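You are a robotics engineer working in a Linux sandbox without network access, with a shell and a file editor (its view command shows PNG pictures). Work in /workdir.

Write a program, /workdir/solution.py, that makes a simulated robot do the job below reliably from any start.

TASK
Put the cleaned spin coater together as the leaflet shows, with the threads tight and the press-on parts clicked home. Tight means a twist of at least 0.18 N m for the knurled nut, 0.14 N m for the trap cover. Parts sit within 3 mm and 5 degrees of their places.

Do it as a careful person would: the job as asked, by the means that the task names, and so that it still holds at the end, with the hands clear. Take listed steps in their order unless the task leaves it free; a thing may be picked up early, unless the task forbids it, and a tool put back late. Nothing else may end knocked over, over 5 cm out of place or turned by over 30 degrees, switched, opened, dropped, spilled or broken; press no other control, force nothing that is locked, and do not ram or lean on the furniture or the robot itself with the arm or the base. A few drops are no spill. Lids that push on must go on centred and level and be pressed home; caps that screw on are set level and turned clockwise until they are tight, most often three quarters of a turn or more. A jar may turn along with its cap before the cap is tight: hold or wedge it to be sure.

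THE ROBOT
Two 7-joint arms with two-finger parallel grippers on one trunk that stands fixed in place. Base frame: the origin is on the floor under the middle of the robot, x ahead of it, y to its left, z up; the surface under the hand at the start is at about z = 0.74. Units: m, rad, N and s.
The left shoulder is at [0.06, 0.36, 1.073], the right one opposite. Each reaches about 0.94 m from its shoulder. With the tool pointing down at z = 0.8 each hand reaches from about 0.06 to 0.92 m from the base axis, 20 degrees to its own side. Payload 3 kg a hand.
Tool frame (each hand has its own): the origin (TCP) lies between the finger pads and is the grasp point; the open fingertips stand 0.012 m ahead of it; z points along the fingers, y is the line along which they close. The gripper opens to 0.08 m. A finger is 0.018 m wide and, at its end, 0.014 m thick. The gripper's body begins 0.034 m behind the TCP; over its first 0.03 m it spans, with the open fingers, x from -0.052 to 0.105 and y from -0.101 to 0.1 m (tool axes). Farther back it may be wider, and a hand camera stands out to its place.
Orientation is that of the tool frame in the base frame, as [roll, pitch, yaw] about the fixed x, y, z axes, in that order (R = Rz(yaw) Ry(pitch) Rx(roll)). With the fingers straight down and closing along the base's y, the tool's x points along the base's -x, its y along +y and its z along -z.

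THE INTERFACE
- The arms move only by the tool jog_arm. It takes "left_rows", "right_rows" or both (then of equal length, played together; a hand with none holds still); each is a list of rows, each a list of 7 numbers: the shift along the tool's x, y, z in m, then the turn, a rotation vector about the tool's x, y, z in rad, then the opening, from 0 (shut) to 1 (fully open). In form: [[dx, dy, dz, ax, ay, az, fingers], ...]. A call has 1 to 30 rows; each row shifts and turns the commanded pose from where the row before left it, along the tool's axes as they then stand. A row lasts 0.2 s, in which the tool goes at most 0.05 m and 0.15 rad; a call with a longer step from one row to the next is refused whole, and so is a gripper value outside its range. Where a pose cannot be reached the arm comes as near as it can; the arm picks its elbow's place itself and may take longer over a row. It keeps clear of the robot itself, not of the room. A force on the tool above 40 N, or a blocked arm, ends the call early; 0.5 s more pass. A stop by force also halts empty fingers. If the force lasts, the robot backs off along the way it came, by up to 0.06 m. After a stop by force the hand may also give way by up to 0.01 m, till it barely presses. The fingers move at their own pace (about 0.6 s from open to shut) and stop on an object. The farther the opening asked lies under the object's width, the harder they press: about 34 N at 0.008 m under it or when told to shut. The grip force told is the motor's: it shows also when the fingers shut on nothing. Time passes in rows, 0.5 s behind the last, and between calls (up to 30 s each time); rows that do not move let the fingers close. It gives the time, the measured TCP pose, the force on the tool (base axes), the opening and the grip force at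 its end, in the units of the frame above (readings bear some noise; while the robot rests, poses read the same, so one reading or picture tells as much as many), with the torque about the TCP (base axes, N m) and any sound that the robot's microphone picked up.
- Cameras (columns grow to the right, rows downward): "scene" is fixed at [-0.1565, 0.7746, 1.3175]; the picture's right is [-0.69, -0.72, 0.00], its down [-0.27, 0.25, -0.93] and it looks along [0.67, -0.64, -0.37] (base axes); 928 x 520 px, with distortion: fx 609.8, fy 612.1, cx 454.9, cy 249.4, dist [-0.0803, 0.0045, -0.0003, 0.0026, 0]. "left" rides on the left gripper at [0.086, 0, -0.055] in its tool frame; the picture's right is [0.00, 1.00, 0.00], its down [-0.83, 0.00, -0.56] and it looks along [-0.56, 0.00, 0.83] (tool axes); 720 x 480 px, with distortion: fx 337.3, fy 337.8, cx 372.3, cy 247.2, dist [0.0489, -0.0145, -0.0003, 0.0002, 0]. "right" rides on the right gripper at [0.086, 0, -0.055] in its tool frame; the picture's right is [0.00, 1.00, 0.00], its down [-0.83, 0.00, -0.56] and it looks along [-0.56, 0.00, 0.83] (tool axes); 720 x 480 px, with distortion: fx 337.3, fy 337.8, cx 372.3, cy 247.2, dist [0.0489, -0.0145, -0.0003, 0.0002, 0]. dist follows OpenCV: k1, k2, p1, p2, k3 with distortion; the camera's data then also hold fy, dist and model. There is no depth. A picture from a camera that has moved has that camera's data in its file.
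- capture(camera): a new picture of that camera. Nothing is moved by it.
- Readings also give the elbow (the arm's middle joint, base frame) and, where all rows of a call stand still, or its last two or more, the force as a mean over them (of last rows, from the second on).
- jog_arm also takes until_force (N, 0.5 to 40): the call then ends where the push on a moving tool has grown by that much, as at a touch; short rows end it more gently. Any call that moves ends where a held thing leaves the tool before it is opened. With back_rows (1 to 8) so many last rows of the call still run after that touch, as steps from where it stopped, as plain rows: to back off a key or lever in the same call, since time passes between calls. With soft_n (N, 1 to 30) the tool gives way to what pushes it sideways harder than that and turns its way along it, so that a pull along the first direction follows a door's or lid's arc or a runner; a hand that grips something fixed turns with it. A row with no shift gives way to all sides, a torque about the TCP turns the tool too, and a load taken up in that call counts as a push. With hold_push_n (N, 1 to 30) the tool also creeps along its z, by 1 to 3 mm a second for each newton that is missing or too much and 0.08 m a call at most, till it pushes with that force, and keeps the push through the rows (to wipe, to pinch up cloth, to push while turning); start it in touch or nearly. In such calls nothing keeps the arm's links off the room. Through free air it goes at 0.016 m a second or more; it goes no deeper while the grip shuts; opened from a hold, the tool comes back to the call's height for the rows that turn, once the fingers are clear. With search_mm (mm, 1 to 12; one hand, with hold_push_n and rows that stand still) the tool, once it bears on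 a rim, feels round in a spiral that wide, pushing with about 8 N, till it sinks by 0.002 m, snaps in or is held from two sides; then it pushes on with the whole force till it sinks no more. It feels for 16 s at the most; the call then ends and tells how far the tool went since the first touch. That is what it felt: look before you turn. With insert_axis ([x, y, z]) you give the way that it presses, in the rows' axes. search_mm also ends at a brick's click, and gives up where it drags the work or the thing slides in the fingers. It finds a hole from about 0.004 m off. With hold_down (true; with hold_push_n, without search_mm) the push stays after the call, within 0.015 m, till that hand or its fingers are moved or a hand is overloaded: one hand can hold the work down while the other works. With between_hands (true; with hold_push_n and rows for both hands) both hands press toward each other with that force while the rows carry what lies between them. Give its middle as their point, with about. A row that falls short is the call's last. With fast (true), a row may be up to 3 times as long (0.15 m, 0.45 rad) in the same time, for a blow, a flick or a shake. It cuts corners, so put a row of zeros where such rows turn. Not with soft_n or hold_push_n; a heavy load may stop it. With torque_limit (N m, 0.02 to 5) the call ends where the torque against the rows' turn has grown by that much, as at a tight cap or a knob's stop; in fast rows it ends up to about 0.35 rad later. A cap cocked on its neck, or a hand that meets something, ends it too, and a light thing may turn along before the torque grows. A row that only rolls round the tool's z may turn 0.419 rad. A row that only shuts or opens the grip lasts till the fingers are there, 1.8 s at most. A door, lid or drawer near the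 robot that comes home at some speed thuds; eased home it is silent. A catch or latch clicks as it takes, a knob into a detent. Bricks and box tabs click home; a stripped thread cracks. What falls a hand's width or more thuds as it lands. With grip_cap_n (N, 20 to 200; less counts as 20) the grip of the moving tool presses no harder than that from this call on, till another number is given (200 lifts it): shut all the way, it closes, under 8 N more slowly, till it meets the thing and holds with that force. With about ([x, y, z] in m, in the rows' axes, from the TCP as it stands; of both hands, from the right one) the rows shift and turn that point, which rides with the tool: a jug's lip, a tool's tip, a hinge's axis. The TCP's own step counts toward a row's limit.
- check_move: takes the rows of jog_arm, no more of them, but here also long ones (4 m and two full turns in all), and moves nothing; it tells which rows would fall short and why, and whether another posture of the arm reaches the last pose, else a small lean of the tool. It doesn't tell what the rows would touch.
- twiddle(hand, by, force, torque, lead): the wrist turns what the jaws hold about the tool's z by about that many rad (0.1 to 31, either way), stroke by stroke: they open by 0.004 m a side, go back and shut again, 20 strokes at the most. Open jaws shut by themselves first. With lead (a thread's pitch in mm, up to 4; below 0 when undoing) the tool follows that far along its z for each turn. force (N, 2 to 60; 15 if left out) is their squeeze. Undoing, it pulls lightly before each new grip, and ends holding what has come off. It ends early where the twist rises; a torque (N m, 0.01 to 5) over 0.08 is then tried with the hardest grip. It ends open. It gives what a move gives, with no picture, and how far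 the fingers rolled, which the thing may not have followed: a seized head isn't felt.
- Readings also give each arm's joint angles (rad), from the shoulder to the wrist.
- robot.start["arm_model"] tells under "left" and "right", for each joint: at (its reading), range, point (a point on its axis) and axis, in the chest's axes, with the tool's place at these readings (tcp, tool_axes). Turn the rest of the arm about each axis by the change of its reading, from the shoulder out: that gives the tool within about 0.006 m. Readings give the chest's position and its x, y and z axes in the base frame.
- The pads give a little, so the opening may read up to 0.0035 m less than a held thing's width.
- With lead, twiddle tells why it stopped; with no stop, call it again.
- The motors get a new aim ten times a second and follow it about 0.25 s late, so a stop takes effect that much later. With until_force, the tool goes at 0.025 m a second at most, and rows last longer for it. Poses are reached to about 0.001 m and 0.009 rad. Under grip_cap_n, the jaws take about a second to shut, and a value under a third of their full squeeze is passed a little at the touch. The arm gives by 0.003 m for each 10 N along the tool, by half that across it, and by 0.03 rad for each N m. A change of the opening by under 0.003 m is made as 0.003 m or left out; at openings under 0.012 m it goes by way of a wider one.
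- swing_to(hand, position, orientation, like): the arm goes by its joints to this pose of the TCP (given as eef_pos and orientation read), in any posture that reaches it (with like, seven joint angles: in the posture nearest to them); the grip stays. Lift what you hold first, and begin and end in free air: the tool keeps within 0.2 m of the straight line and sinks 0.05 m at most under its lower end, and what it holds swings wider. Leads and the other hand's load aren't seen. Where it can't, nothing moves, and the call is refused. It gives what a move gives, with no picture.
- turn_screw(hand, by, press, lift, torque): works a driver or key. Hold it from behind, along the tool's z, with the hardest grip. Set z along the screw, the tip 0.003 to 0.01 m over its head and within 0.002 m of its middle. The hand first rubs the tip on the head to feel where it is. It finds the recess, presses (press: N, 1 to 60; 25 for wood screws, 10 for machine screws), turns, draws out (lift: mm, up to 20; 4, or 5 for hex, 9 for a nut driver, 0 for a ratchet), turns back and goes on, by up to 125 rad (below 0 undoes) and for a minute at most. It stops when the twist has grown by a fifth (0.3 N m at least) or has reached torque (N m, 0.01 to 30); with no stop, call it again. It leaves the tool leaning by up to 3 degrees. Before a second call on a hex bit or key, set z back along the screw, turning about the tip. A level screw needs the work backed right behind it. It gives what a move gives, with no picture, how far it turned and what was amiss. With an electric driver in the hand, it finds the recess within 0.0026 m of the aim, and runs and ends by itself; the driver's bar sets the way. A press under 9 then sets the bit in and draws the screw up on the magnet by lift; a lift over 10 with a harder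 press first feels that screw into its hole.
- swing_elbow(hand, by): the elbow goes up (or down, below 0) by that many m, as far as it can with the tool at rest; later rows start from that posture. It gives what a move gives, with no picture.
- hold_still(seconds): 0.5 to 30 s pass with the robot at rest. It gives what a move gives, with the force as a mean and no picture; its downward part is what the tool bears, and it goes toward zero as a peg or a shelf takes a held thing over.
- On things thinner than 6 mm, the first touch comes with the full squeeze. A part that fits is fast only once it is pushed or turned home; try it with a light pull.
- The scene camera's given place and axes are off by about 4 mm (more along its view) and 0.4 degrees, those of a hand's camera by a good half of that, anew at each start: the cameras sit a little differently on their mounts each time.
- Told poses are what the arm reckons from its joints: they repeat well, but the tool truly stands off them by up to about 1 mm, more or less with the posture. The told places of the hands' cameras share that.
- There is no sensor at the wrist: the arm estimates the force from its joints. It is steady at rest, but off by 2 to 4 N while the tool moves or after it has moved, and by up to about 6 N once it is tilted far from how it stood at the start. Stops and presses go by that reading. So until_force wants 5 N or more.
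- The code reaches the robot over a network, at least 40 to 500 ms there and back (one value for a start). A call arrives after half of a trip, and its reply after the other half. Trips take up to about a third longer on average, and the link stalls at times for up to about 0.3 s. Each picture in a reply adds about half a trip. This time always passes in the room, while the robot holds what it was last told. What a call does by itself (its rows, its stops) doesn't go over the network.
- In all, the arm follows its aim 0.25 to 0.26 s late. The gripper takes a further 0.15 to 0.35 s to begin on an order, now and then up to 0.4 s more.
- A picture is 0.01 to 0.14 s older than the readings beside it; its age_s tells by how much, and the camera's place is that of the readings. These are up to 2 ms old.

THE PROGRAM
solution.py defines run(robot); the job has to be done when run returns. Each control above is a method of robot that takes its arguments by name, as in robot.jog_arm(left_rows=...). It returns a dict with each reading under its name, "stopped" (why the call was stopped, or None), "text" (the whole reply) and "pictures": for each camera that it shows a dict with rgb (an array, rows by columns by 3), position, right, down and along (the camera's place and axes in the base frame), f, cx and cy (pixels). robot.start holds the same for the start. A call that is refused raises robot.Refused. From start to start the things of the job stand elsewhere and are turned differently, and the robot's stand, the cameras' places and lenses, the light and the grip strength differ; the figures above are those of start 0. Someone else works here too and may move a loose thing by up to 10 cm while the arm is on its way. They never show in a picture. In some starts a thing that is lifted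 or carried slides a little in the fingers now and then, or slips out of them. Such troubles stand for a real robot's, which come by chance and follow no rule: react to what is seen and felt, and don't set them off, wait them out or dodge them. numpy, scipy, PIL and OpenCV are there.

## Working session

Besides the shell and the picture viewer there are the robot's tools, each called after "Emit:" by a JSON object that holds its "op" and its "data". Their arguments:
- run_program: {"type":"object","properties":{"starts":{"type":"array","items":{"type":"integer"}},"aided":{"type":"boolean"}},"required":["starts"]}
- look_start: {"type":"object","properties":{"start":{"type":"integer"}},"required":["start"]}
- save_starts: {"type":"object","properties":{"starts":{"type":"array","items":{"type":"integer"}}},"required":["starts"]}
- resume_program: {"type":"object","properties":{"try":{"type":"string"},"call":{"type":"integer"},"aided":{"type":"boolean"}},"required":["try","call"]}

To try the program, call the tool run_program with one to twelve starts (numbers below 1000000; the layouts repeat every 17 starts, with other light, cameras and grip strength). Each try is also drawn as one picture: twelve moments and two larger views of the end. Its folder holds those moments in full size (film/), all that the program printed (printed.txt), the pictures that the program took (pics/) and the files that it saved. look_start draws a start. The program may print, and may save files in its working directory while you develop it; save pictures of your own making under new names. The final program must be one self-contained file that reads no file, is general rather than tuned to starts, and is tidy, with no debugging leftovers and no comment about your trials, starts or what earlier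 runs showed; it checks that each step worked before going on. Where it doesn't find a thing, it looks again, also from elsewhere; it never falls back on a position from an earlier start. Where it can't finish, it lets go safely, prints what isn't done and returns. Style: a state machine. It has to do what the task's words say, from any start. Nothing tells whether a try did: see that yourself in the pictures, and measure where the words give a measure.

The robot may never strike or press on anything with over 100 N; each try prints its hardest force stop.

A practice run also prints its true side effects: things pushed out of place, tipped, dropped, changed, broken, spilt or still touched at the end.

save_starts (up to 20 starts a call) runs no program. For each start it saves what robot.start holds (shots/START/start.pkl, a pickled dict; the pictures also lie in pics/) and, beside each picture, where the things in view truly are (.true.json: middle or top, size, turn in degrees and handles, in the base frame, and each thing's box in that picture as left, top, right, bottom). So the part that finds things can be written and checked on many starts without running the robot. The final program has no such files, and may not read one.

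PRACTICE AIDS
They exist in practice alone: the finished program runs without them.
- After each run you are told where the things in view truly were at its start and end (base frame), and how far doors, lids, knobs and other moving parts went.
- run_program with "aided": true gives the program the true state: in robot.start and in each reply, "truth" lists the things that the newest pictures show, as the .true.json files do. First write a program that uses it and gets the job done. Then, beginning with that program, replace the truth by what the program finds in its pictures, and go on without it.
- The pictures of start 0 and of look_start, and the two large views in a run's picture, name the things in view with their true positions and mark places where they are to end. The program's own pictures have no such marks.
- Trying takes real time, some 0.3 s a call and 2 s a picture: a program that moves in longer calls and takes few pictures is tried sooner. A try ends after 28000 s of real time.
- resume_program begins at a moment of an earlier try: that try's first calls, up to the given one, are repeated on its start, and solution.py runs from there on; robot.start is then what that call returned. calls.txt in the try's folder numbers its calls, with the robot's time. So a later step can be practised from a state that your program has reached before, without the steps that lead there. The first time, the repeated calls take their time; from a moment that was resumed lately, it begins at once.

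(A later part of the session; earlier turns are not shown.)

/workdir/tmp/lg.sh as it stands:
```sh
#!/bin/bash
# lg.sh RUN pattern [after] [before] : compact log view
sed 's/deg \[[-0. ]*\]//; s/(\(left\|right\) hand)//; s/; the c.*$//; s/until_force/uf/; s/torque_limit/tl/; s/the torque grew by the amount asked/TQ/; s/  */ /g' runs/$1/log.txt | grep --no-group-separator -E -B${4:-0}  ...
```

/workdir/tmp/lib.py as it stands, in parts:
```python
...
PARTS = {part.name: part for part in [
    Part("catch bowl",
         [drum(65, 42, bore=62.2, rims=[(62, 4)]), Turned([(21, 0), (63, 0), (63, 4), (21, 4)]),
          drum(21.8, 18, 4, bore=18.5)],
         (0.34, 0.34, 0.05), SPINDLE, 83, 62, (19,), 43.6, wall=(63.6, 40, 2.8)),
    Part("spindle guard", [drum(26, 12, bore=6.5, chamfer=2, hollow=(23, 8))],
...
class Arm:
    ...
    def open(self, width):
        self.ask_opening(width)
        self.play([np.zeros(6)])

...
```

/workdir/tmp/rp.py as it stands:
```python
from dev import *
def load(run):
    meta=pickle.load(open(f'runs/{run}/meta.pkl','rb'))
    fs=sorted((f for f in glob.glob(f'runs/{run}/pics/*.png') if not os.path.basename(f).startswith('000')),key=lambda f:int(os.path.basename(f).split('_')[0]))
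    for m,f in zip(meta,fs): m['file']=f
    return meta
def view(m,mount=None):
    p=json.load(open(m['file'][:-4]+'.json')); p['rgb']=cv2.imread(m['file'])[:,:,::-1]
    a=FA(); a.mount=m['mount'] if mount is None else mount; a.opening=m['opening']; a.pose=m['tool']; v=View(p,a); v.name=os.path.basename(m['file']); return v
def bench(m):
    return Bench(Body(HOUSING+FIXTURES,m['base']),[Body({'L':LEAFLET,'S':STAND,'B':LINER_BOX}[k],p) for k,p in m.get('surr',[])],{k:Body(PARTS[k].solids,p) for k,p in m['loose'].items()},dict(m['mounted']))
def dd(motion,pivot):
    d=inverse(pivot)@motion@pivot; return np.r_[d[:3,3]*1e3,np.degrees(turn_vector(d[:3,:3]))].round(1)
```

```bash
cd /workdir && sed -n 1,445p src/g_planner.py
```

```text
# --------------------------------------------------------------------------------------
# What is known of the table, and how to move among it
# --------------------------------------------------------------------------------------

AMPLE, COMFORTABLE, TIGHT, SCANT = 7 * MM, 4.5 * MM, 3 * MM, 1.5 * MM
HIGH = 1.08
STANDOFF = 0.065
OVER_MOUTH = 0.055
FOREARM = 0.068
EASY_REACH = 0.76
LEANS = (0, 8, -8, 15, -15, 25, -25, 35, 45)
SPINS = [upright(0, 0, 0, angle) for angle in np.radians(np.arange(0, 360, 10))]
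PARKED_HAND = [Block((-110, -110, -12), (110, 110, 400))]
SHOULDER = [Block((-110, -110, -330), (110, 110, 400))]

# Ways to slide the base, in its frame: where the fingers set out, their heading and their opening.
# They push its walls, or pull it by the spindle's housing.
WALL_SHOVES = [((-175, 0, 50), 0, 80), ((175, 0, 50), 180, 80), ((0, -125, 50), 90, 80), ((0, 125, 50), -90, 80)]
SPINDLE_PULL = ((-45, 0, 79), 180, 46)


def park_pose(side):
    return frame((0.34, side * 0.58, HIGH), DOWN)


@dataclass
class Target:
    """Where a part is to be put: at any of some poses, straight down from `depth` above them."""

    poses: list
    depth: float = 0.0
    final: bool = False


@dataclass
class Bench:
    """Where everything stands. The poses of mounted parts are kept in the base's frame."""

    base: Body = None
    surroundings: list = field(default_factory=list)
    loose: dict = field(default_factory=dict)
    mounted: dict = field(default_factory=dict)

    def on_base(self, name):
        return Body(PARTS[name].solids, self.base.pose @ self.mounted[name])

    def assembly(self, but=None):
        return [self.base, *(self.on_base(name) for name in self.mounted if name != but)]

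    def scattered(self, but=None):
        return [*self.surroundings, *(body for name, body in self.loose.items() if name != but)]

    def obstacles(self, but=None):
        return self.assembly(but) + self.scattered(but)

    def over_deck(self, places):
        local = (places[..., :2] - self.base.pose[:2, 3]) @ self.base.pose[:2, :2]
        return (np.abs(local) < HOUSING[0].half[:2]).all(-1)

    def goal(self, part):
        """The part's pose when it is home."""
        if part.host not in self.mounted:
            return self.base.pose @ part.home
        host = self.on_base(part.host).pose @ inverse(PARTS[part.host].home) @ part.home
        return upright(*host[:2, 3], (self.base.pose @ part.home)[2, 3], heading(self.base.pose))

    def target(self, part):
        return Target([self.goal(part) @ spin for spin in spins_of(part)], (part.mouth - part.seat) * MM, True)


@dataclass
class Way:
    """A few tool poses to pass, the first being the one that matters, and the room left there."""

    merit: float
    room: float
    poses: np.ndarray
    posture: np.ndarray


@dataclass
class Plan:
    """How to move a part. Without a target, it is handed over to the other arm."""

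    merit: float
    arm: Arm
    pick: Way
    width: float
    target: Target = None


@dataclass
class Shove:
    """How to slide the base. The fingers set out `gap` short of it, or without a gap they grip it."""

    arm: Arm
    way: Way
    opening: float
    gap: float
    shift: np.ndarray


def roomy(plan, room):
    return plan is not None and plan.pick.room > room


def spins_of(part):
    """The turns about its axis that leave the part as it is."""
    return SPINS[:1] if part.offsets else SPINS


def tip_drop(lean):
    """How many mm lower the fingertips' corner comes when the tool leans by so many degrees."""
    return 12 * np.cos(np.radians(lean)) + 9 * abs(np.sin(np.radians(lean))) - 12


def upright_holds(part):
    """Ways to hold the part from its top, easiest first: a cost, the tool in its frame, the width."""
    grips = [(rank + order / 2, (x, 0, grip + tip_drop(lean)), lean, yaw, 0, part.width)
             for rank, grip in enumerate(part.grips) for order, x in enumerate(part.offsets or (0,))
             for yaw in (0, np.pi)[:1 + bool(part.offsets)] for lean in LEANS]
    if part.wall:
        radius, grip, thickness = part.wall
        grips += [(3 * bool(part.grips), (0, 0, grip + tip_drop(lean)), lean, 0, side * radius, thickness)
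                  for side in (-1, 1) for lean in LEANS]
    holds = [((rank + abs(lean) / 10) * MM,
              frame(np.array(point) * MM, tool_axes(yaw, np.radians(lean))) @ frame((0, aside * MM, 0)),
              width * MM) for rank, point, lean, yaw, aside, width in grips]
    return sorted(holds, key=lambda hold: hold[0])


def toppled_holds(part, pose, floor, strict):
    """The same for a part on its side or upside down; if strict, those fit to put it in with."""
    tilt, holds = angle_between(pose[:3, 2], UP), [] if strict else endwise_holds(part, pose)
    heights = np.array(part.grips) * MM if strict else np.arange(-6 * MM, part.height + 7 * MM, 3.5 * MM)
    sides, rolls = ((1, -1), (0,) if strict else (0, -0.17, 0.17)) if lies(pose) else ((1,), (0,))
    for (rank, height), side, lean, roll in itertools.product(enumerate(heights), sides, LEANS, rolls):
        tool = frame(height * UP, tool_axes(roll + np.pi * (side < 0), side * tilt + np.radians(lean)))
        sunk = floor + SCANT - carry(pose @ tool, finger_points(2 * part.radius + SLACK))[:, 2].min()
        tool = back(tool, max(sunk, 0) / np.cos(np.radians(lean)))
        width, length = pinch(part, tool)
        if length > 4.5 * MM and NARROWEST < width < FULL_OPENING - SLACK:
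            cost = rank * strict + (side > 0) + abs(lean) / 10 + 3 * bool(roll) + max(12 - length / MM, 0) / 2
            holds.append((cost * MM, tool, width))
    return sorted(holds, key=lambda hold: hold[0])


def endwise_holds(part, pose):
    """Ways to pinch a lying part from end to end, for when there is no room at its sides."""
    skin, along = Body(part.solids, pose).skin, unit(pose[:3, 2] * (1, 1, 0))
    middle = (skin.min(0) + skin.max(0)) / 2
    reach = (skin - middle) @ along
    if abs(pose[2, 2]) > 0.5 or np.ptp(reach) > FULL_OPENING - SLACK:
        return []
    middle += (reach.min() + reach.max()) / 2 * along
    return [((5 + abs(lean) / 10) * MM,
             inverse(pose) @ frame(middle, tool_axes(np.arctan2(along[1], along[0]) + yaw, np.radians(lean))),
             np.ptp(reach)) for yaw in (-np.pi / 2, np.pi / 2) for lean in LEANS]


def pinch(part, tool):
    """The part's width between the pads of a tool in its frame, and along what length they touch it."""
    across, _, along = carry(tool, PAD).T
    heights, index = np.unique(np.round(along / (0.5 * MM)) * 0.5 * MM, return_inverse=True)
    halves = np.sqrt(np.maximum(part.radii(heights)[index] ** 2 - across ** 2, 0))
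    touched = along[(halves > halves.max() - 0.3 * MM) & (np.abs(across) < MM)]
    return 2 * halves.max(), np.ptp(touched) if touched.size else 0.0


def spread(poses, points):
    """The points as carried by each of the poses."""
    return np.vstack([carry(pose, points) for pose in poses])


def drawn_out(tool, opening):
    """The points that the open hand passes on its way to the tool's pose, or from it."""
    return spread([back(tool, distance) for distance in (0, 0.012, 0.025, 0.045)], hand_points(opening))


def hand_room(hand, lowest, passed, bodies):
    """The room round the hand at its lowest pose, above that, and at other poses that it passes."""
    room = clearance(carry(lowest, hand), bodies, AMPLE)
    if room > SCANT:
        rising = [shifted(lowest, height * MM * UP) for height in (6, 20, 40, 60)]
        room = clearance(spread([*rising, *passed], hand), bodies, AMPLE)
    if room > SCANT:
        above = [shifted(pose, height * UP) for pose in passed[-2:] for height in (0.04, 0.09, 0.15)]
        room = clearance(spread(above, hand[::3]), bodies, room) if above else room
    return room


def forearm_room(arm, joints, bodies):
    """The room round the forearm and the wrist in each of some postures."""
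    _, _, pivots, axes = arm.linkage.forward(np.atleast_2d(joints))
    points = [*np.linspace(pivots[:, 3], pivots[:, 5], 14), pivots[:, 6],
              *(pivots[:, 5] + side * 0.055 * axes[:, 5] for side in (-1, 1))]
    return clearance(np.vstack(points), bodies, FOREARM + 0.03) - FOREARM


def strains(arm, ways):
    """The postures along each of some ways, and what they cost: without end if they are out of reach."""
    first, reached = arm.postures(ways[:, 0])
    joints = [first]
    for poses in ways.transpose(1, 0, 2, 3)[1:]:
        joints.append(joints[-1].copy())
        if reached.any():
            joints[-1][reached], still = arm.postures(poses[reached], joints[-1][reached])
            reached[reached] = still
    joints = np.stack(joints, 1)
    ease = np.minimum(joints - arm.linkage.low, arm.linkage.high - joints).min((1, 2))
    costs = (np.clip(1 - ease / 0.2, 0, 1) + 0.2 * np.abs(first[:, 6] + 0.4) + np.abs(first[:, 4])) * MM
    return joints, np.where(reached, costs, np.inf)


def best_way(arm, ways, room_of, bodies):
    """Of some ways the one that is in easy reach all along and leaves most room."""
    ways, best = np.array(ways), None
    joints, costs = strains(arm, ways)
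    for index in np.argsort(costs)[:np.isfinite(costs).sum()]:
        if best and best.merit >= AMPLE - costs[index]:
            break
        room = min(forearm_room(arm, joints[index], bodies), AMPLE)
        room = min(room, room_of(ways[index])) if room > SCANT else room
        if room > SCANT and (not best or room - costs[index] > best.merit):
            best = Way(room - costs[index], room, ways[index], joints[index, -1])
    return best


def lifted(arm, pose, posture, height):
    """The pose raised to that height and drawn in as far as that takes; its posture; whether it is in reach."""
    inward = unit((arm.linkage.pivots[0] - pose[:3, 3]) * (1, 1, 0))
    poses = [shifted(pose, max(height - pose[2, 3], 0) * (UP + slant * inward)) for slant in (0, 0.3, 0.6, 1)]
    joints, reached = arm.postures(poses, [posture] * len(poses))
    return poses[reached.argmax()], joints[reached.argmax()], reached.any()


class Planner:
    """Chooses hands, grasps and ways."""

    def __init__(self, bench, arms):
        self.bench, self.arms = bench, arms

    def supposing(self, **changes):
        return Planner(replace(self.bench, **changes), self.arms)

    def other(self, arm):
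        return self.arms[arm is self.arms[0]]

    def around(self, arm, but=None, hand=None):
        """What this arm has to keep clear of; the other hand is parked unless it is given."""
        other = self.other(arm)
        return [*self.bench.obstacles(but), Body(SHOULDER, frame(other.linkage.pivots[0])),
                hand or Body(PARKED_HAND, frame(park_pose(other.side)[:3, 3]))]

    # ---- Taking and putting

    @staticmethod
    def grasps(part, body, strict=False):
        """For each way to hold the body: its cost, the tool poses that take it so, the hold, the width."""
        pose, floor = squared(body.pose), TABLE + DECK * MM * (body.ground[2] > TABLE + 0.05)
        for cost, tool, width in upright_holds(part) if stands(pose) else toppled_holds(part, pose, floor, strict):
            sunk = floor + SCANT - carry(pose @ tool, finger_points(width + SLACK))[:, 2].min()
            tool = back(tool, max(sunk, 0) / -(pose @ tool)[2, 2])
            tools = [pose @ spin @ tool for spin in (SPINS[:1] if lies(pose) else spins_of(part))]
            if (carry(tools[0], PALM)[:, 2].min() > floor + TIGHT
                    and clearance(drawn_out(tools[0], width + SLACK), [body]) > SCANT):
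                yield cost, tools, inverse(tool), width

    def picking(self, arm, part, tools, width):
        """The best of some tool poses to take the part with.

        The way's poses: at the grasp, lifted, and standing off.
        """
        bodies, hand = self.around(arm, part.name), hand_points(width + SLACK)

        def room_of(way):
            return hand_room(hand, way[0], [back(way[0], 0.02), back(way[0], 0.04), *way[1:]], bodies)

        ways = [(tool, shifted(tool, 0.06 * UP), back(tool, STANDOFF)) for tool in tools]
        return best_way(arm, ways, room_of, bodies)

    def placing(self, arm, part, hold, width, target):
        """The best way to bring the part, which lies at `hold` in the tool, to the target.

        The way's poses: home, over the target, drawn back from home, and with the target in view.
        """
        bodies, hand = self.around(arm, part.name), hand_points(width + RELEASE)
        load = Body(part.solids, hold).skin

        def room_of(way):
            home, over, away, view = way
            between = shifted(over, (view - over)[:3, 3] / 2)
            room = hand_room(hand, home, [back(home, 0.02), over, between, away, view], bodies)
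            if room > SCANT:
                room = min(room, clearance(spread([over, between, view], load), bodies) - 5 * MM)
            return min(room, carry(home, PALM)[:, 2].min() - TABLE)

        ways = []
        for pose in target.poses:
            home = pose @ inverse(hold)
            over = shifted(home, (target.depth + OVER_MOUTH) * UP)
            if home[2, 2] > -0.6:
                aside = (0, 0.06 * arm.side * np.sign(home[2, 0]), -0.1)
            else:
                aside = (-min(np.abs(load[:, 0]).max(), 0.06), 0.035 * bool(part.offsets), 0)
            ways.append((home, over, back(home, 0.045), over @ frame(aside) if target.final else over))
        return best_way(arm, ways, room_of, bodies) if home[2, :3] @ GAZE < -0.25 else None

    def transfer(self, part, target, active):
        """The best hand and grasp to bring the part to the target."""
        best = None
        for cost, tools, hold, width in self.grasps(part, self.bench.loose[part.name], target.final):
            if best and best.merit >= AMPLE - cost - 1.5 * MM:
                break
            for arm in self.arms:
                pick = self.picking(arm, part, tools, width)
                place = pick and self.placing(arm, part, hold, width, target)
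                if place:
                    merit = pick.merit + place.merit - AMPLE - cost - 0.5 * MM * (arm is not active)
                    if not best or merit > best.merit:
                        best = Plan(merit, arm, pick, width, target)
        return best

    def can_move(self, part, room):
        """Whether the part can be brought on its way home with so much room round the hand that takes it."""
        return (any((pick := self.picking(arm, part, tools, width)) and pick.room > room
                    for _, tools, _, width in self.grasps(part, self.bench.loose[part.name]) for arm in self.arms)
                and roomy(self.moving(part, None), room))

    def free_spots(self, part, pose):
        """Targets on the table, handy and clear of everything else, for the part tilted as at `pose`."""
        others = np.vstack([body.skin[:, :2] for body in self.bench.obstacles(part.name)])
        grid = np.array(list(itertools.product(np.arange(0.38, 0.7, 0.02), np.arange(-0.4, 0.41, 0.02))))
        room = np.array([np.linalg.norm(others - spot, axis=1).min() for spot in grid])
        room[HOUSING[0].distance(carry(inverse(self.bench.base.pose), np.c_[
            grid, np.full(len(grid), TABLE + 0.03)])) < 0] = 0
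        merit = np.minimum(room, 0.14) - 0.05 * np.linalg.norm(grid - (0.5, 0), axis=1)
        merit[room < part.size / 2 + 0.025] = 0
        stance = standing(Body(part.solids, pose)).pose
        for _ in range(6 if stands(part.stances[0]) or not stands(pose) else 0):
            if merit.max() > 0:
                spot = grid[merit.argmax()]
                merit[np.linalg.norm(grid - spot, axis=1) < 0.12] = 0
                yield Target([frame((*spot, TABLE)) @ spin @ stance for spin in SPINS])

    def fetching(self, part, active):
        """How to bring the part home: with one hand, or else, if it has toppled, through both."""
        return self.transfer(part, self.bench.target(part), active) or self.handing(part)

    def relay(self, part, active):
        """A transfer of the part to a spot on the table from which it can be brought home."""
        body = self.bench.loose[part.name]
        for target in self.free_spots(part, body.pose):
            there = self.supposing(loose=self.bench.loose | {part.name: Body(part.solids, target.poses[0])})
            if (first := self.transfer(part, target, active)) and there.fetching(part, active):
                return first
        return None

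    def moving(self, part, active):
        """The part's next move on its way home: a direct one, unless a detour leaves more room."""
        direct = self.fetching(part, active)
        detour = None if roomy(direct, TIGHT) else self.relay(part, active)
        return detour if roomy(detour, TIGHT) else direct or detour

    def setting_down(self, arm, part, hold, width):
        """A target on the table for the part in hand: upright, or else as it lay."""
        return next((target for pose in (np.eye(4), squared(self.bench.loose[part.name].pose))
                     for target in self.free_spots(part, pose) if self.placing(arm, part, hold, width, target)), None)

    def clearing(self, part, active):
        """A neighbour that hems the part in, and a transfer that takes it out of the way."""
        loose = self.bench.loose
        gaps = {name: clearance(body.skin, [loose[part.name]], 0.12) for name, body in loose.items()}
        for name in sorted(gaps.keys() - {part.name}, key=gaps.get)[:3]:
            without = self.supposing(loose={key: body for key, body in loose.items() if key != name})
            if gaps[name] < 0.12 and without.can_move(part, TIGHT):
                for target in self.free_spots(PARTS[name], loose[name].pose):
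                    if plan := self.transfer(PARTS[name], target, active):
                        return PARTS[name], plan
        return None

    # ---- Handing a toppled part over, so that the other hand has it by its top

    def handing(self, part):
        """A grasp of a toppled part from which the other hand can take it."""
        body, homes = self.bench.loose[part.name], {}
        for room in () if stands(body.pose) else (COMFORTABLE, SCANT):
            for _, tools, hold, width in self.grasps(part, body):
                for arm in self.arms if next(self.takeovers(part, hold, width), None) else ():
                    pick = self.picking(arm, part, tools, width)
                    if pick and pick.room > room and self.meeting(arm, part, hold, width, homes):
                        return Plan(0, arm, pick, width)
        return None

    @staticmethod
    def takeovers(part, hold, width, room=TIGHT):
        """The upright holds, by number, that a second hand can get, and its pose in the first one's frame."""
        aligned = hold @ upright(0, 0, 0, heading(inverse(hold) @ SPINS[9]) - np.pi / 2)
        giver, leaving = hand_body(np.eye(4), width), drawn_out(np.eye(4), width + RELEASE)
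        for number, (_, tool, its_width) in enumerate(upright_holds(part)):
            taker, coming = hand_body(np.eye(4), its_width), drawn_out(np.eye(4), its_width + SLACK)
            for spin in SPINS[9::18] + SPINS[::18]:
                pose = aligned @ spin @ tool
                if (clearance(carry(pose, coming), [giver], room) >= room
                        and clearance(leaving, [taker.moved(pose)], room) >= room):
                    yield number, pose

    def meeting(self, giver, part, hold, width, homes, room=TIGHT):
        """The giver's way to a handover, and the other arm's plan from there on.

        `homes` keeps the target that each arm can reach with each upright hold.
        """
        taker, holds, offers = self.other(giver), upright_holds(part), []
        for number, pose in self.takeovers(part, hold, width, room):
            _, tool, its_width = holds[number]
            if (taker, number) not in homes:
                targets = itertools.chain([self.bench.target(part)], self.free_spots(part, np.eye(4)))
                homes[taker, number] = next((target for target in targets if self.placing(
                    taker, part, inverse(tool), its_width, target)), None)
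            if target := homes[taker, number]:
                offers.append((pose, its_width, target))
        for pose, its_width, target in sorted(offers, key=lambda offer: not offer[2].final)[:6]:
            if ways := self.meeting_place(giver, part, hold, pose):
                return ways[0], Plan(0, taker, ways[1], its_width, target)
        return None

    def meeting_place(self, giver, part, hold, relative):
        """Ways for both arms to where, in free air, the second tool stands at `relative` to the first."""
        arms, hand, load = (giver, self.other(giver)), hand_points(FULL_OPENING), Body(part.solids, hold)
        bodies = self.bench.obstacles(part.name)
        attitudes = [frame(rotation=turn(swerve * UP) @ turn((-giver.side * slant, 0, 0)) @ DOWN) @ spin
                     for swerve in (-0.4, 0, 0.4) for slant in np.radians((30, 50, 70, 90)) for spin in SPINS[::2]]
        attitudes = [pose for pose in attitudes
                     if (second := (pose @ relative)[:3, 2])[2] < 0.2 and giver.side * second[1] > 0.3]
        for z, y, x in itertools.product((0.93, 1.02, 1.12, 1.2), (0, -0.15, 0.15), (0.45, 0.55)):
            if not attitudes or clearance(np.array([(x, y, z)]), bodies, 0.13) < 0.13:
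                continue
            tools = [shifted(pose, (x, y, z)) for pose in attitudes]
            ways = [np.array([(tool @ pose, back(tool @ pose, 0.09)) for tool in tools])
                    for pose in (np.eye(4), relative)]
            joints, costs = zip(*map(strains, arms, ways))
            for index in np.argsort(sum(costs))[:min(np.isfinite(sum(costs)).sum(), 12)]:
                points = np.vstack([load.moved(tools[index]).skin, *(spread(way[index], hand) for way in ways)])
```

```bash
cd /workdir && sed -n 445,600p src/g_planner.py; cat src/d_arm.py
```

```text
                points = np.vstack([load.moved(tools[index]).skin, *(spread(way[index], hand) for way in ways)])
                room = min(clearance(points, bodies), points[:, 2].min() - TABLE,
                           *(forearm_room(arm, postures[index], bodies) for arm, postures in zip(arms, joints)))
                if room > 0.02:
                    return [Way(0, room, way[index], postures[index, -1]) for way, postures in zip(ways, joints)]
        return None

    # ---- Pushing the base

    def overreach(self, parts):
        """How far beyond easy reach the farthest of these parts' places lies."""
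        places = np.array([self.bench.goal(part)[:2, 3] for part in parts])
        distances = [np.linalg.norm(places - arm.linkage.pivots[0, :2], axis=1) for arm in self.arms]
        return max(np.min(distances, axis=0).max() - EASY_REACH, 0.0)

    def slides(self, distances):
        """The free shifts of the base by these distances, shortest first, each with how to push and the outcome."""
        base, slides = self.bench.base, []
        for shove in WALL_SHOVES + [SPINDLE_PULL] * (not self.bench.mounted):
            direction = (base.pose @ upright(0, 0, 0, np.radians(shove[1])))[:3, 0]
            for distance in distances:
                moved = base.moved(frame(distance * direction))
                crowd = np.vstack([body.skin for body in self.bench.scattered()] + [UP])
                if clearance(crowd, [moved]) < 0.012 or moved.skin[:, 0].min() < 0.28:
                    break
                slides.append((distance * direction, shove, self.supposing(base=moved)))
        return sorted(slides, key=lambda slide: np.linalg.norm(slide[0]))

    def shoving(self, shift, shove):
        """The best way to push the base by `shift`.

        The way's poses: at the outset, at the end, drawn back from there, and standing off.
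        """
        (start, course, opening), base, tools, offers = shove, self.bench.base, [], []
        hand, fingers, gap = hand_points(opening * MM), finger_points(opening * MM), 6 * MM * (shove in WALL_SHOVES)
        for yaw, lean, aside in itertools.product((0, 180), LEANS, (0, -0.3, 0.3) if gap else (0,)):
            tool = base.pose @ frame((start + tip_drop(lean) * UP) * MM,
                                     tool_axes(np.radians(course + yaw), np.radians(lean)))
            tool = tool @ frame((0, aside * opening * MM, 0))
            for _ in range(4 if gap else 0):
                low = carry(tool, fingers[fingers[:, 2] > -0.015])
                tool = shifted(tool, (clearance(low, [Body(HOUSING, base.pose)]) - gap) * unit(shift))
            if clearance(drawn_out(tool, opening * MM), self.bench.assembly()) > TIGHT:
                tools.append((abs(lean) + 30 * abs(aside), tool))
        for cost, tool in tools:
            end = shifted(tool, shift)
            poses = np.array([tool, end, back(end, STANDOFF), back(tool, STANDOFF)])
            passed = spread([*poses, *(shifted(tool, share * shift) for share in (0.25, 0.5, 0.75))], hand)
            for arm in self.arms:
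                (joints,), (strain,) = strains(arm, poses[None])
                after = self.supposing(base=base.moved(frame(shift)))
                room = min(clearance(passed, self.bench.scattered()),
                           forearm_room(arm, joints[[0, 3]], self.around(arm)),
                           forearm_room(arm, joints[[1, 2]], after.around(arm)))
                if np.isfinite(strain) and room > COMFORTABLE:
                    way = Way(-strain - cost * MM / 10, room, poses, joints[-1])
                    offers.append(Shove(arm, way, opening * MM, gap, shift))
        return max(offers, key=lambda offer: offer.way.merit, default=None)

    def drawing_near(self, parts):
        """A push that brings the places of these parts nearer, if they are too far off."""
        now = self.overreach(parts)
        slides = self.slides(np.arange(0.02, 0.21, 0.02)) if now else []
        for shift, shove, after in sorted(slides, key=lambda slide: slide[2].overreach(parts)):
            if after.overreach(parts) <= max(now - 0.02, 0) and (way := self.shoving(shift, shove)):
                return way
        return None

    def making_room(self, part, parts):
        """A push that frees a part which the base hems in."""
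        for shift, shove, after in self.slides((0.04, 0.07, 0.1, 0.14)):
            if after.overreach(parts) <= self.overreach(parts) and after.can_move(part, COMFORTABLE):
                if way := self.shoving(shift, shove):
                    return way
        return None

    # ---- Looking, turning and travelling

    def lookouts(self, arm, point):
        """Poses and postures at the point, or as near as the arm gets, that look down all round."""
        shoulder = arm.linkage.pivots[0, :2]
        way = point[:2] - shoulder
        spot = (*(shoulder + unit(way) * min(np.linalg.norm(way), 0.72)), point[2])
        poses = [frame(spot, tool_axes(np.arctan2(way[1], way[0]) + arm.side * roll))
                 for roll in (-2.7, -1.6, -0.5, 0.6, 1.6)]
        bodies, hand = self.around(arm), hand_points(FULL_OPENING)
        return [(pose, joints) for pose, joints, reached in zip(poses, *arm.postures(poses)) if reached
                and min(clearance(carry(pose, hand), bodies), forearm_room(arm, joints, bodies)) > 0.015]

    def viewpoints(self, spot, tallest):
        """An arm, and its lookouts as low over something that tall at the spot as it finds enough of them."""
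        arms = sorted(self.arms, key=lambda arm: np.linalg.norm(spot - arm.linkage.pivots[0]))
        heights = np.maximum((0.1, 0.14, 0.2, 0.27, HIGH - spot[2]), tallest + 0.03)
        for height, arm in itertools.product(heights, arms):
            if len(lookouts := self.lookouts(arm, spot + height * UP)) > 2:
                break
        return arm, lookouts

    def strokes(self, arm, part, goal):
        """The longest free turn of the upright tool round a threaded part: first pose, posture, angle."""
        bodies, hand = self.around(arm, part.name), hand_points(part.width * MM + SLACK)
        pace = np.radians(7.5)
        tool = goal @ frame(part.grips[0] * MM * UP, DOWN)
        (middle,), _ = arm.postures([tool])
        rolls = np.arange(arm.linkage.low[6] + 0.1, arm.linkage.high[6] - 0.1, pace)
        sense = np.sign(arm.linkage.axes[6] @ arm.linkage.tool[:3, 2])
        rolls = rolls[::int(sense)]
        tools = [tool @ upright(0, 0, 0, sense * (roll - middle[6])) for roll in rolls]
        joints, reached = arm.postures(tools, [(*middle[:6], roll) for roll in rolls])
        longest, run = [], []
        for index, pose in enumerate(tools):
            free = reached[index] and min(hand_room(hand, pose, [], bodies),
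                                          forearm_room(arm, joints[index], bodies)) > 5 * MM
            run = run + [index] if free else []
            longest = max(longest, run, key=len)
        return (tools[longest[0]], joints[longest[0]], pace * (len(longest) - 1)) if longest else None

    def travel(self, arm, goal, posture=None, load=np.zeros((0, 3)), but=None):
        """Raises the tool no more than it takes to clear everything, swings over, and comes down."""
        if posture is None:
            (posture,), _ = arm.postures([goal])
        other = self.other(arm)
        bodies = self.around(arm, but, hand_body(other.pose, other.opening)) if self.bench.base else []
        points, routes = np.vstack([hand_points(arm.opening)[::2], load]), []
        leaflet_known = any(body.solids is LEAFLET for body in self.bench.surroundings)
        lowest = min(arm.pose[2, 3], goal[2, 3]) if leaflet_known else HIGH
        for height in np.arange(lowest, HIGH + 0.19, 0.03):
            start, first, _ = lifted(arm, arm.pose, arm.told("joint angles"), height)
            end, last, reached = lifted(arm, goal, posture, height)
            joints = np.linspace(first, last, int(np.abs(last - first).max() / 0.05) + 2)
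            slants = [np.linspace(low, high, 9)[1:] for low, high in ((arm.pose, start), (goal, end))
                      if np.linalg.norm((high - low)[:2, 3]) > MM]
            swept = spread(itertools.chain(arm.linkage.poses(joints), *slants), points)
            room = min(clearance(swept, bodies), forearm_room(arm, joints, bodies), swept[:, 2].min() - TABLE)
            if reached:
                routes.append((room, start, end, last))
                if room > 0.025:
                    break
        room, start, end, last = max(routes, key=lambda route: route[0], default=(0, goal, goal, posture))
        if room < 5 * MM:
            raise Setback("there is no free way for the arm")
        if start[2, 3] > arm.pose[2, 3] + MM:
            arm.move(start)
        arm.swing(end, last)
        arm.move(goal, step=0.03)


# --------------------------------------------------------------------------------------
# Arms
# --------------------------------------------------------------------------------------

FULL_OPENING, NARROWEST = 0.08, 0.0125
SLACK, RELEASE = 0.010, 0.006
DOWN = np.diag([-1.0, 1.0, -1.0])
GAZE = np.array([-0.56, 0, 0.83])   # the way that a hand's camera looks, in the tool frame


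class Setback(Exception):
    """A step did not go as planned."""


def tool_axes(yaw, tilt=0.0):
    """Fingers down. At yaw 0 the camera is toward the robot; a tilt raises the camera."""
    return turn(yaw * UP) @ turn((0, tilt, 0)) @ DOWN


def back(pose, distance):
    """The tool's pose drawn back along its fingers."""
    return pose @ frame((0, 0, -distance))


def lean_and_yaw(axes):
    """Splits the tool's axes into a lean from straight down and a roll about the fingers."""
    lean = turn_onto(-UP, axes[:, 2])
    return turn_vector(lean), heading(lean.T @ axes @ DOWN)


def slab(xs, ys, zs, spacing=6):
    sides = [np.linspace(low, high, int(abs(high - low) / spacing) + 2 if high != low else 1)
             for low, high in (xs, ys, zs)]
    return np.stack(np.meshgrid(*sides), -1).reshape(-1, 3) * MM


PALM = np.vstack([
    slab((-20, 20), (-102, 102), (-34, -34)), slab((-22, 22), (-102, 102), (-70, -70), 11),
    slab((-52, -30), (-15, 15), (-40, -40)), slab((78, 107), (-13, 13), (-44, -44)),
    slab((20, 107), (-10, 10), (-68, -68)), slab((-22, 22), (-102, 102), (-105, -105), 11),
    *(circle(r * MM, z * MM * UP)[0] for r, z in ((32, -95), (44, -110), (44, -125), (70, -135),
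                                                  (90, -140), (90, -200)))])
HAND_SOLIDS = [Block((-21, -102, -115), (21, 102, -34)), Block((-52, -15, -83), (-30, 15, -40)),
               Block((78, -13, -80), (107, 13, -44)), Block((20, -10, -80), (107, 10, -68)),
               drum(44, -95, -135), drum(90, -135, -320)]
PAD = slab((-9, 9), (0, 0), (-6, 12), 1)


def finger_points(opening):
    half = opening / 2 / MM
    finger = np.vstack([slab((-wide, wide), (half, half + thick), (z, z), 4) for z, wide, thick
                        in ((12, 9, 14), (2, 9, 16.5), (-6, 9.5, 19), (-14, 10, 21.5), (-24, 10, 26))])
    return np.vstack([finger, finger * (1, -1, 1)])


def hand_points(opening):
    """Points on the hand's surface in the tool frame."""
    return np.vstack([PALM, finger_points(opening)])


def hand_body(pose, opening):
    """The hand with the wrist behind it, as something in the way."""
    half = opening / 2 / MM
    fingers = [Block((-wide, min(sides), low), (wide, max(sides), high))
               for wide, thick, low, high in ((9, 17, -6, 12), (10, 27, -34, -6))
               for sides in ((half, half + thick), (-half, -half - thick))]
    return Body(HAND_SOLIDS + fingers, pose)


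class Linkage:
    """An arm's joints, to tell beforehand which poses it reaches."""

    MARGINS = (0.2, 0.15, 0.2, 0.58, 0.2, 0.12, 0.4), (-0.2, -0.15, -0.2, -0.07, -0.2, -0.12, -0.35)

    def __init__(self, model, chest):
        self.rest = np.array(model["at"])
        self.low, self.high = np.array(model["range"]).T + self.MARGINS
        self.pivots = carry(chest, model["point"])
        self.axes = unit(np.array(model["axis"]) @ chest[:3, :3].T)
        self.tool = chest @ frame(model["tcp"], np.transpose(model["tool_axes"]))

    def forward(self, joints):
        """Tool position and axes, and the joints' pivots and axes, for rows of angles."""
        spin, shift = np.tile(np.eye(3), (len(joints), 1, 1)), np.zeros((len(joints), 3))
        pivots, axes = [], []
        for pivot, axis, angle in zip(self.pivots, self.axes, (joints - self.rest).T):
            pivots.append(spin @ pivot + shift)
            axes.append(spin @ axis)
            spin = spin @ Rotation.from_rotvec(angle[:, None] * axis).as_matrix()
            shift = pivots[-1] - spin @ pivot
        return (spin @ self.tool[:3, 3] + shift, spin @ self.tool[:3, :3],
                np.stack(pivots, 1), np.stack(axes, 1))

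    def poses(self, joints):
        return list(map(frame, *self.forward(joints)[:2]))

    def solve(self, poses, seeds):
        """Joint angles near the seeds, and whether they reach the poses well inside the stops."""
        joints = np.clip(seeds, self.low, self.high)
        for _ in range(40):
            position, spin, pivots, axes = self.forward(joints)
            error = np.c_[poses[:, :3, 3] - position,
                          0.3 * turn_vector(poses[:, :3, :3] @ spin.transpose(0, 2, 1))]
            slope = np.concatenate([np.cross(axes, position[:, None] - pivots), 0.3 * axes], 2)
            normal = slope.transpose(0, 2, 1) @ slope + 4e-4 * np.eye(6)
            step = (slope @ np.linalg.solve(normal, error[..., None]))[..., 0]
            step /= np.maximum(1, np.abs(step).max(1, keepdims=True) / 0.3)
            joints = np.clip(joints + step, self.low, self.high)
        return joints, np.linalg.norm(error, axis=1) < 0.5 * MM


class Arm:
    """One arm with its gripper."""

    STEP, TURN = 0.045, 0.14

    def __init__(self, robot, hand, reading):
        self.robot, self.hand = robot, hand
        self.side = 1 if hand == "left" else -1
        self.reading = reading   # the latest one, shared by both arms
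        chest = frame(reading["chest position"], np.transpose(reading["chest axes"]))
        self.linkage = Linkage(reading["arm_model"][hand], chest)
        self.asked = FULL_OPENING
        self.mount = np.eye(4)
        self.heard = ""

    def told(self, name):
        return np.array(self.reading[f"{self.hand}_{name}"], float)

    @property
    def pose(self):
        axes = Rotation.from_euler("xyz", self.told("orientation")).as_matrix()
        return frame(self.told("eef_pos"), axes)

    @property
    def opening(self):
        return float(self.told("opening"))

    def postures(self, poses, seeds=None):
        """Elbow-up joint angles for the poses, and whether each is in reach."""
        if seeds is None:
            seeds = []
            for pose in poses:
                x, y, _ = pose[:3, 3] - self.linkage.pivots[0]
                bearing = self.side * np.arctan2(y, x)
                roll = self.side * lean_and_yaw(pose[:3, :3])[1] - bearing
                seeds.append((-bearing, 0.3, 0, 1.9, 0, 1.3, wrap(roll + np.pi / 4) - np.pi / 4))
        return self.linkage.solve(np.array(poses), np.array(seeds))

    def rows(self, poses, step):
        rows, here = [], self.pose
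        for goal in poses:
            change = inverse(here) @ goal
            shift, spin = change[:3, 3], turn_vector(change[:3, :3])
            count = int(max(np.linalg.norm(shift) / step, np.linalg.norm(spin) / self.TURN)) + 1
            rows += [[*(shift @ turn(spin * i / count) / count), *(spin / count)] for i in range(count)]
            here = goal
        return rows

    def call(self, control, **arguments):
        """Calls one of the robot's controls; tells why it was stopped, if it was."""
        reply = control(**arguments)
        self.reading.update(reply)
        self.heard += reply.get("heard") or ""
        return reply.get("stopped")

    def play(self, rows, **options):
        """Runs the rows; tells why they were stopped, if they were."""
        rows = [[*map(float, row), self.asked / FULL_OPENING] for row in rows]
        for first in range(0, len(rows), 30):
            if stopped := self.call(self.robot.jog_arm, **{f"{self.hand}_rows": rows[first:first + 30]}, **options):
                return stopped
        return None

    def move(self, *poses, step=STEP):
        """Goes through free air."""
        self.check(self.play(self.rows(poses, step) + [np.zeros(6)]), poses[-1])

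    def nudge(self, goal):
        """Goes gently toward the goal, as far as that can be done."""
        self.play(self.rows([goal], 0.02), until_force=25)

    def swing(self, goal, posture):
        """Goes through free air, all joints in step.

        It does so in legs that are nearly straight, which leave the robot no other way to choose.
        """
        start = self.told("joint angles")
        for legs in range(int(np.abs(posture - start).max() / 2) + 1, 13):
            joints = np.linspace(start, posture, 2 * legs + 1)
            poses = np.array(self.linkage.poses(joints))
            places = poses[:, :3, 3]
            if np.linalg.norm(places[1::2] - (places[:-1:2] + places[2::2]) / 2, axis=1).max() < 0.025:
                break
        for middle, pose, angles in zip(poses[1::2], [*poses[2:-1:2], goal], joints[2::2]):
            try:
                self.check(self.call(self.robot.swing_to, hand=self.hand, position=pose[:3, 3].tolist(),
                                     orientation=roll_pitch_yaw(pose), like=angles.tolist()), pose)
            except self.robot.Refused:
                self.move(middle, pose)

    def check(self, stopped, goal):
        miss = inverse(goal) @ self.pose
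        if stopped:
            raise Setback(stopped)
        if np.linalg.norm(miss[:3, 3]) > 8 * MM or np.linalg.norm(turn_vector(miss[:3, :3])) > 0.05:
            raise Setback("the arm fell short")

    def feel(self, shift, force=8.0, step=5 * MM, via=()):
        """Shifts the tool slowly, by way of some other shifts; tells whether it met something."""
        *passed, goal = (shifted(self.pose, each) for each in (*via, shift))
        met = bool(self.play(self.rows([*passed, goal], step), until_force=force))
        short = (inverse(self.pose) @ goal)[:3, 3]
        if not met and np.linalg.norm(short) > 1.2 * MM:
            self.play([(*-short, 0, 0, 0)])
            return True
        return met

    def close_in(self, goal):
        """Brings the open fingers to the goal along their own axis, feeling over the last of the way."""
        self.move(back(goal, 0.03), step=0.02)
        self.feel((goal - self.pose)[:3, 3])
        if np.linalg.norm((goal - self.pose)[:3, 3]) > 3.5 * MM:
            raise Setback("something is in the fingers' way")

    def press(self, force, depth):
        """Pushes straight down, ever harder, till a click is heard or the tool has sunk by `depth`.

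        It gives way to what pushes it sideways, which would jam a part.
        """
        idle, start, asked = self.told("ft_force"), self.pose, np.zeros(3)
        while "snap" not in self.heard and asked[2] > -0.035 and (start - self.pose)[2, 3] < depth:
            load = self.told("ft_force") - idle
            if load[2] > force:
                break
            step = 0.15 * MM * (load * (1, 1, 0) - np.clip(force + 3 - load[2], 10, 28) * UP)
            asked += step
            if self.play([(*step @ start[:3, :3], 0, 0, 0)]):
                return
        self.play([(*((self.pose - start)[:3, 3] - asked) @ start[:3, :3], 0, 0, 0)])

    def search(self, force):
        """Feels round for the way in, pressing straight down."""
        down = (-UP @ self.pose[:3, :3]).tolist()
        self.play(np.zeros((10, 6)), hold_push_n=force, search_mm=4, insert_axis=down)

    def roll(self, angle, pace=0.4, **options):
        """Turns about the fingers; tells why it was stopped, if it was, and how far it got."""
        count, before = int(np.ceil(abs(angle) / pace - 1e-6)), self.pose
        stopped = self.play([(0, 0, 0, 0, 0, angle / count)] * count, **options)
        return stopped, angle / 2 + wrap(heading(inverse(before) @ self.pose) - angle / 2)

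    def ask_opening(self, width):
        """Sets the opening that the fingers take with the next move."""
        self.asked = float(np.clip(width, NARROWEST, FULL_OPENING))

    def open(self, width):
        self.ask_opening(width)
        self.play([np.zeros(6)])

    def shut(self):
        self.asked = 0.0
        self.play([np.zeros(6)])

    def grips(self, width):
        return self.asked == 0 and max(width - 5 * MM, 1.2 * MM) < self.opening < width + 2.5 * MM

    def look(self):
        self.call(self.robot.capture, camera=self.hand)
        return View(self.reading["pictures"][self.hand], self)
```

```bash
cd /workdir && W=200 tmp/lg.sh 028_start111 'NOTE' 0 3 | head -90; echo ------; W=200 tmp/lg.sh 028_start114 'above 40|40 N|force' 2 3 | grep -v until_force | head -30
```

```text
 plan left tilt 8 room 7.0 catch bowl final True q [ 0. 0.4 -0. 2.3 -0.1 0.6 -0.6] cpu 1
APPROACH catch bowl t=218 call=131 pic=33
 fit refit d [ 2.4 -1.1 0. ] sup 0.05 n 502
 !!NOTE catch bowl approach it is not where it was seen
 hold [-1.1 43.5 40.8] op 3.5 gf 27.8
BRING splash ring t=580 call=340 pic=80
 play {} 5 foot 210.7 off [207.3 145.3] F [-0.8 -0.2 -0.6] Mz 0.12 op 0.0 thud row 5 : the held thing left the tool
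 !!NOTE splash ring bring stopped in row 5 : the held thing left the tool
 hold [-0.5 0.1 23.9] op 28.5 gf 27.6
BRING lid t=773 call=459 pic=111
 play {} 2 foot 90.2 off [ 18.7 345.2] F [-0.7 -0.1 0.1] Mz 0.20 op 0.0 row 2 : the held thing left the tool
 !!NOTE lid bring stopped in row 2 : the held thing left the tool
BRING lid t=926 call=553 pic=137
 MOVE ERR 27.9 mm 48 mrad swing [-0.1 0.4 -0. 2.1 -0. 0.6 -0.3] clock: 927.1 left_eef_pos: [0.6342, 0.3923, 0.8795] left_orientation: [3.126, -0.001, 2.866] left_ft_force: [0.3, -1.3, 0.8] left_torque
 swing dt 1.6 dq 0.7 off 0.37 [-0.3 0.4 0. 2.2 -0. 0.5 -0.3] [-0.1 0.4 -0. 2.1 -0. 0.6 -0.3] [ 0.3 0.2 0. 2.1 -0. 0.8 -0.3] 
 !!NOTE lid bring stopped : the held thing left the tool
 fit has_slid d [ 0. 0. -8.3] deg [-0. -6.2 0. ] sup 0.25 n 97
 room 6.2 q [ 0.6 0.5 -0. 1.8 -0.1 1. -0.4] planned [ 0.6 0.5 -0. 1.8 -0.1 1. -0.4]
BRING vent cap t=1212 call=744 pic=184
 !!NOTE vent cap bring there is no way to put it in as it is held
BRING small chuck t=1579 call=978 pic=223
 MOVE ERR 4.6 mm 37 mrad swing [ 0.4 0.2 -0. 2.2 -0.1 0.8 -1.3] 
 swing dt 2.7 dq 2.6 off 1.35 [ 0. 0. -0. 2.4 -0. 1. 0. ] [ 0.4 0.2 -0. 2.2 -0.1 0.8 -1.3] [ 0.9 0.3 -0.1 2.1 -0.1 0.5 -2.6] thud
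 !!NOTE small chuck bring stopped : the held thing left the tool
BRING small chuck t=1796 call=1110 pic=257
 MOVE ERR 185.7 mm 539 mrad swing [ 0.6 0.3 0.2 2.2 0. 0.4 -1.8] clock: 1798.0 left_eef_pos: [0.4633, -0.0938, 0.9364] left_orientation: [2.848, 0.019, 0.583] left_ft_force: [1.1, 1.2, 0.6] left_torqu
 swing dt 1.6 dq 0.9 off 0.76 [ 0.6 0.3 0.3 2.2 0.2 0.3 -1.8] [ 0.6 0.3 0.2 2.2 0. 0.4 -1.8] [ 0.8 0.1 -0.2 2.4 -0.7 0.6 -1.4] thud
 !!NOTE small chuck bring stopped : the held thing left the tool
 fit has_slid d [-0.2 -0.4 -1.3] deg [-0. 1. -0.] sup 0.82 n 273
 room 7.0 q [ 0.4 0.7 0. 1.5 -0.1 1.2 -0.2] planned [ 0.5 0.7 -0. 1.5 -0.1 1.2 -0.2]
BRING medium chuck t=2027 call=1251 pic=290
 !!NOTE medium chuck bring there is no way to put it in as it is held
BRING resist syringe t=2530 call=1561 pic=347
 play {} 12 foot 370.7 off [ 95.2 -372.4] F [ 1.9 -0.7 -0.7] Mz 0.09 op 0.0 thud row 8 : the held thing left the tool
 MOVE ERR 150.6 mm 0 mrad move [ 0.2 0.2 0.1 1.7 -0. 1.2 -1.3] clock: 2533.5 left_eef_pos: [0.3407, 0.5795, 1.0797] left_orientation: [-3.14, -0.004, -3.14] left_ft_force: [1.1, -0.4, 1.4] left_torque
 !!NOTE resist syringe bring stopped in row 8 : the held thing left the tool
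------
 fit refit_base d [ 0.3 -0.3 -0.5] deg [ 0. 0. -0.1] sup 0.58 n 887
 room 7.0 q [ 0.5 0. 0. 2.6 0. 0.5 -0.4] planned [ 0.5 0. 0. 2.6 0. 0.5 -0.4]
INSERT spindle guard t=320 call=177 pic=43
 play {'uf': 8} 9 foot 75.7 off [ 0.1 -0. ] F [1.2 1.5 2.4] Mz 0.02 op 50.8 row 8 : the force on the tool passed its limit at 40 N (the readings 
RELEASE spindle guard t=327 call=181 pic=43
INSPECT spindle guard t=330 call=183 pic=43
```

```bash
cd /workdir && cat > tmp/s1.py <<'E'
from rp import *
import re
for d in sorted(glob.glob('runs/0[12]*_start*')):
    run=os.path.basename(d)
    if int(run[:3]) not in (17,19,22,23,28) or not os.path.exists(d+'/log.txt'): continue
    L=open(d+'/log.txt').read().split('\n')
    for i,l in enumerate(L):
        if 'NOTE' in l and ('left the tool' in l or 'slipped' in l):
            name=[n for n in PARTS if n in l][0]
            st=l.split(name)[1].split()[0]
            after=[]
            for k,m in enumerate(L[i:i+200]):
                if m.startswith('SEEK'): after.append(k)
                if m.startswith('CHOOSE'): end=k; break
            else: end=0
            rest=[m for m in L[i+(after[0] if after else 0):i+end] if m.strip().startswith('rest '+name)]
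            print(run,name,'|',st,'|',rest[-1].split(name)[1] if rest else '')
E
python3 tmp/s1.py
```

```text
017_start36 medium chuck | grasp | 
017_start39 catch bowl | grasp | 
019_start62 medium chuck | grasp | 
022_start36 catch bowl | grasp |  [576.9 429.4 761.6] tilt 0 like 0.73
022_start36 large chuck | bring |  [ 475.7 -165.5  758.8] tilt 0 like 0.82
022_start36 syringe head | bring |  [476.9 123.6 753.7] tilt 147 like 0.48
022_start39 resist syringe | bring |  [ 639.7 -267.7  751.1] tilt 90 like 0.58
022_start78 fragment adapter | grasp |  [737.3  46.9 744.4] tilt 0 like 0.73
022_start80 large chuck | bring |  [ 381.6 -390.7  758.6] tilt 0 like 0.84
022_start80 small chuck | bring |  [536.2 -24.5 747.3] tilt 90 like 0.53
022_start80 small chuck | bring | 
022_start83 large chuck | grasp |  [762.1 -18.5 758.5] tilt 0 like 0.83
022_start83 resist syringe | offer |  [ 402.1 -114.4  751. ] tilt 90 like 0.52
023_start85 catch bowl | bring |  [722.1 236.1 761.7] tilt 0 like 0.70
023_start85 trap cover | bring |  [ 706.1 -305.1  758.2] tilt 90 like 0.57
023_start87 catch bowl | grasp |  [575.7 426.8 761.4] tilt 0 like 0.76
023_start87 bronze element | grasp |  [723.3  -8.5 748.8] tilt 90 like 0.57
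023_start87 knurled nut | bring |  [598.5  21.2 753.3] tilt 90 like 0.61
023_start88 lid | grasp |  [ 690.5 -415.7  747.1] tilt 0 like 0.52
023_start88 lid | grasp |  [ 676.3 -403.5  747.1] tilt 0 like 0.51
023_start88 medium chuck | grasp |  [ 418.4 -224.6  755.6] tilt 66 like 0.62
023_start88 knurled nut | grasp |  [632.8 217.6 744.5] tilt 180 like 0.44
023_start92 catch bowl | bring |  [517.9 350.1 761.2] tilt 0 like 0.73
023_start92 speed knob | bring |  [729.6 212.1 751.4] tilt 90 like 0.50
028_start103 post sleeve | grasp |  [ 671.4 -286.3  769.3] tilt 0 like 0.72
028_start111 splash ring | bring |  [782.9 359.1 759.5] tilt 0 like 0.77
028_start111 lid | bring |  [588.3 549.5 747.5] tilt 0 like 0.59
028_start111 lid | bring |  [630.4 399.4 747.4] tilt 0 like 0.57
028_start111 small chuck | bring |  [514.3 -75.8 747.5] tilt 90 like 0.55
028_start111 small chuck | bring |  [ 492.9 -288.1  747.4] tilt 90 like 0.61
028_start111 resist syringe | bring |  [ 663.6 -152.6  751.2] tilt 90 like 0.52
028_start112 catch bowl | grasp |  [506.4 317.7 761.4] tilt 0 like 0.80
028_start112 catch bowl | bring |  [731.  173.3 760.9] tilt 180 like 0.32
```

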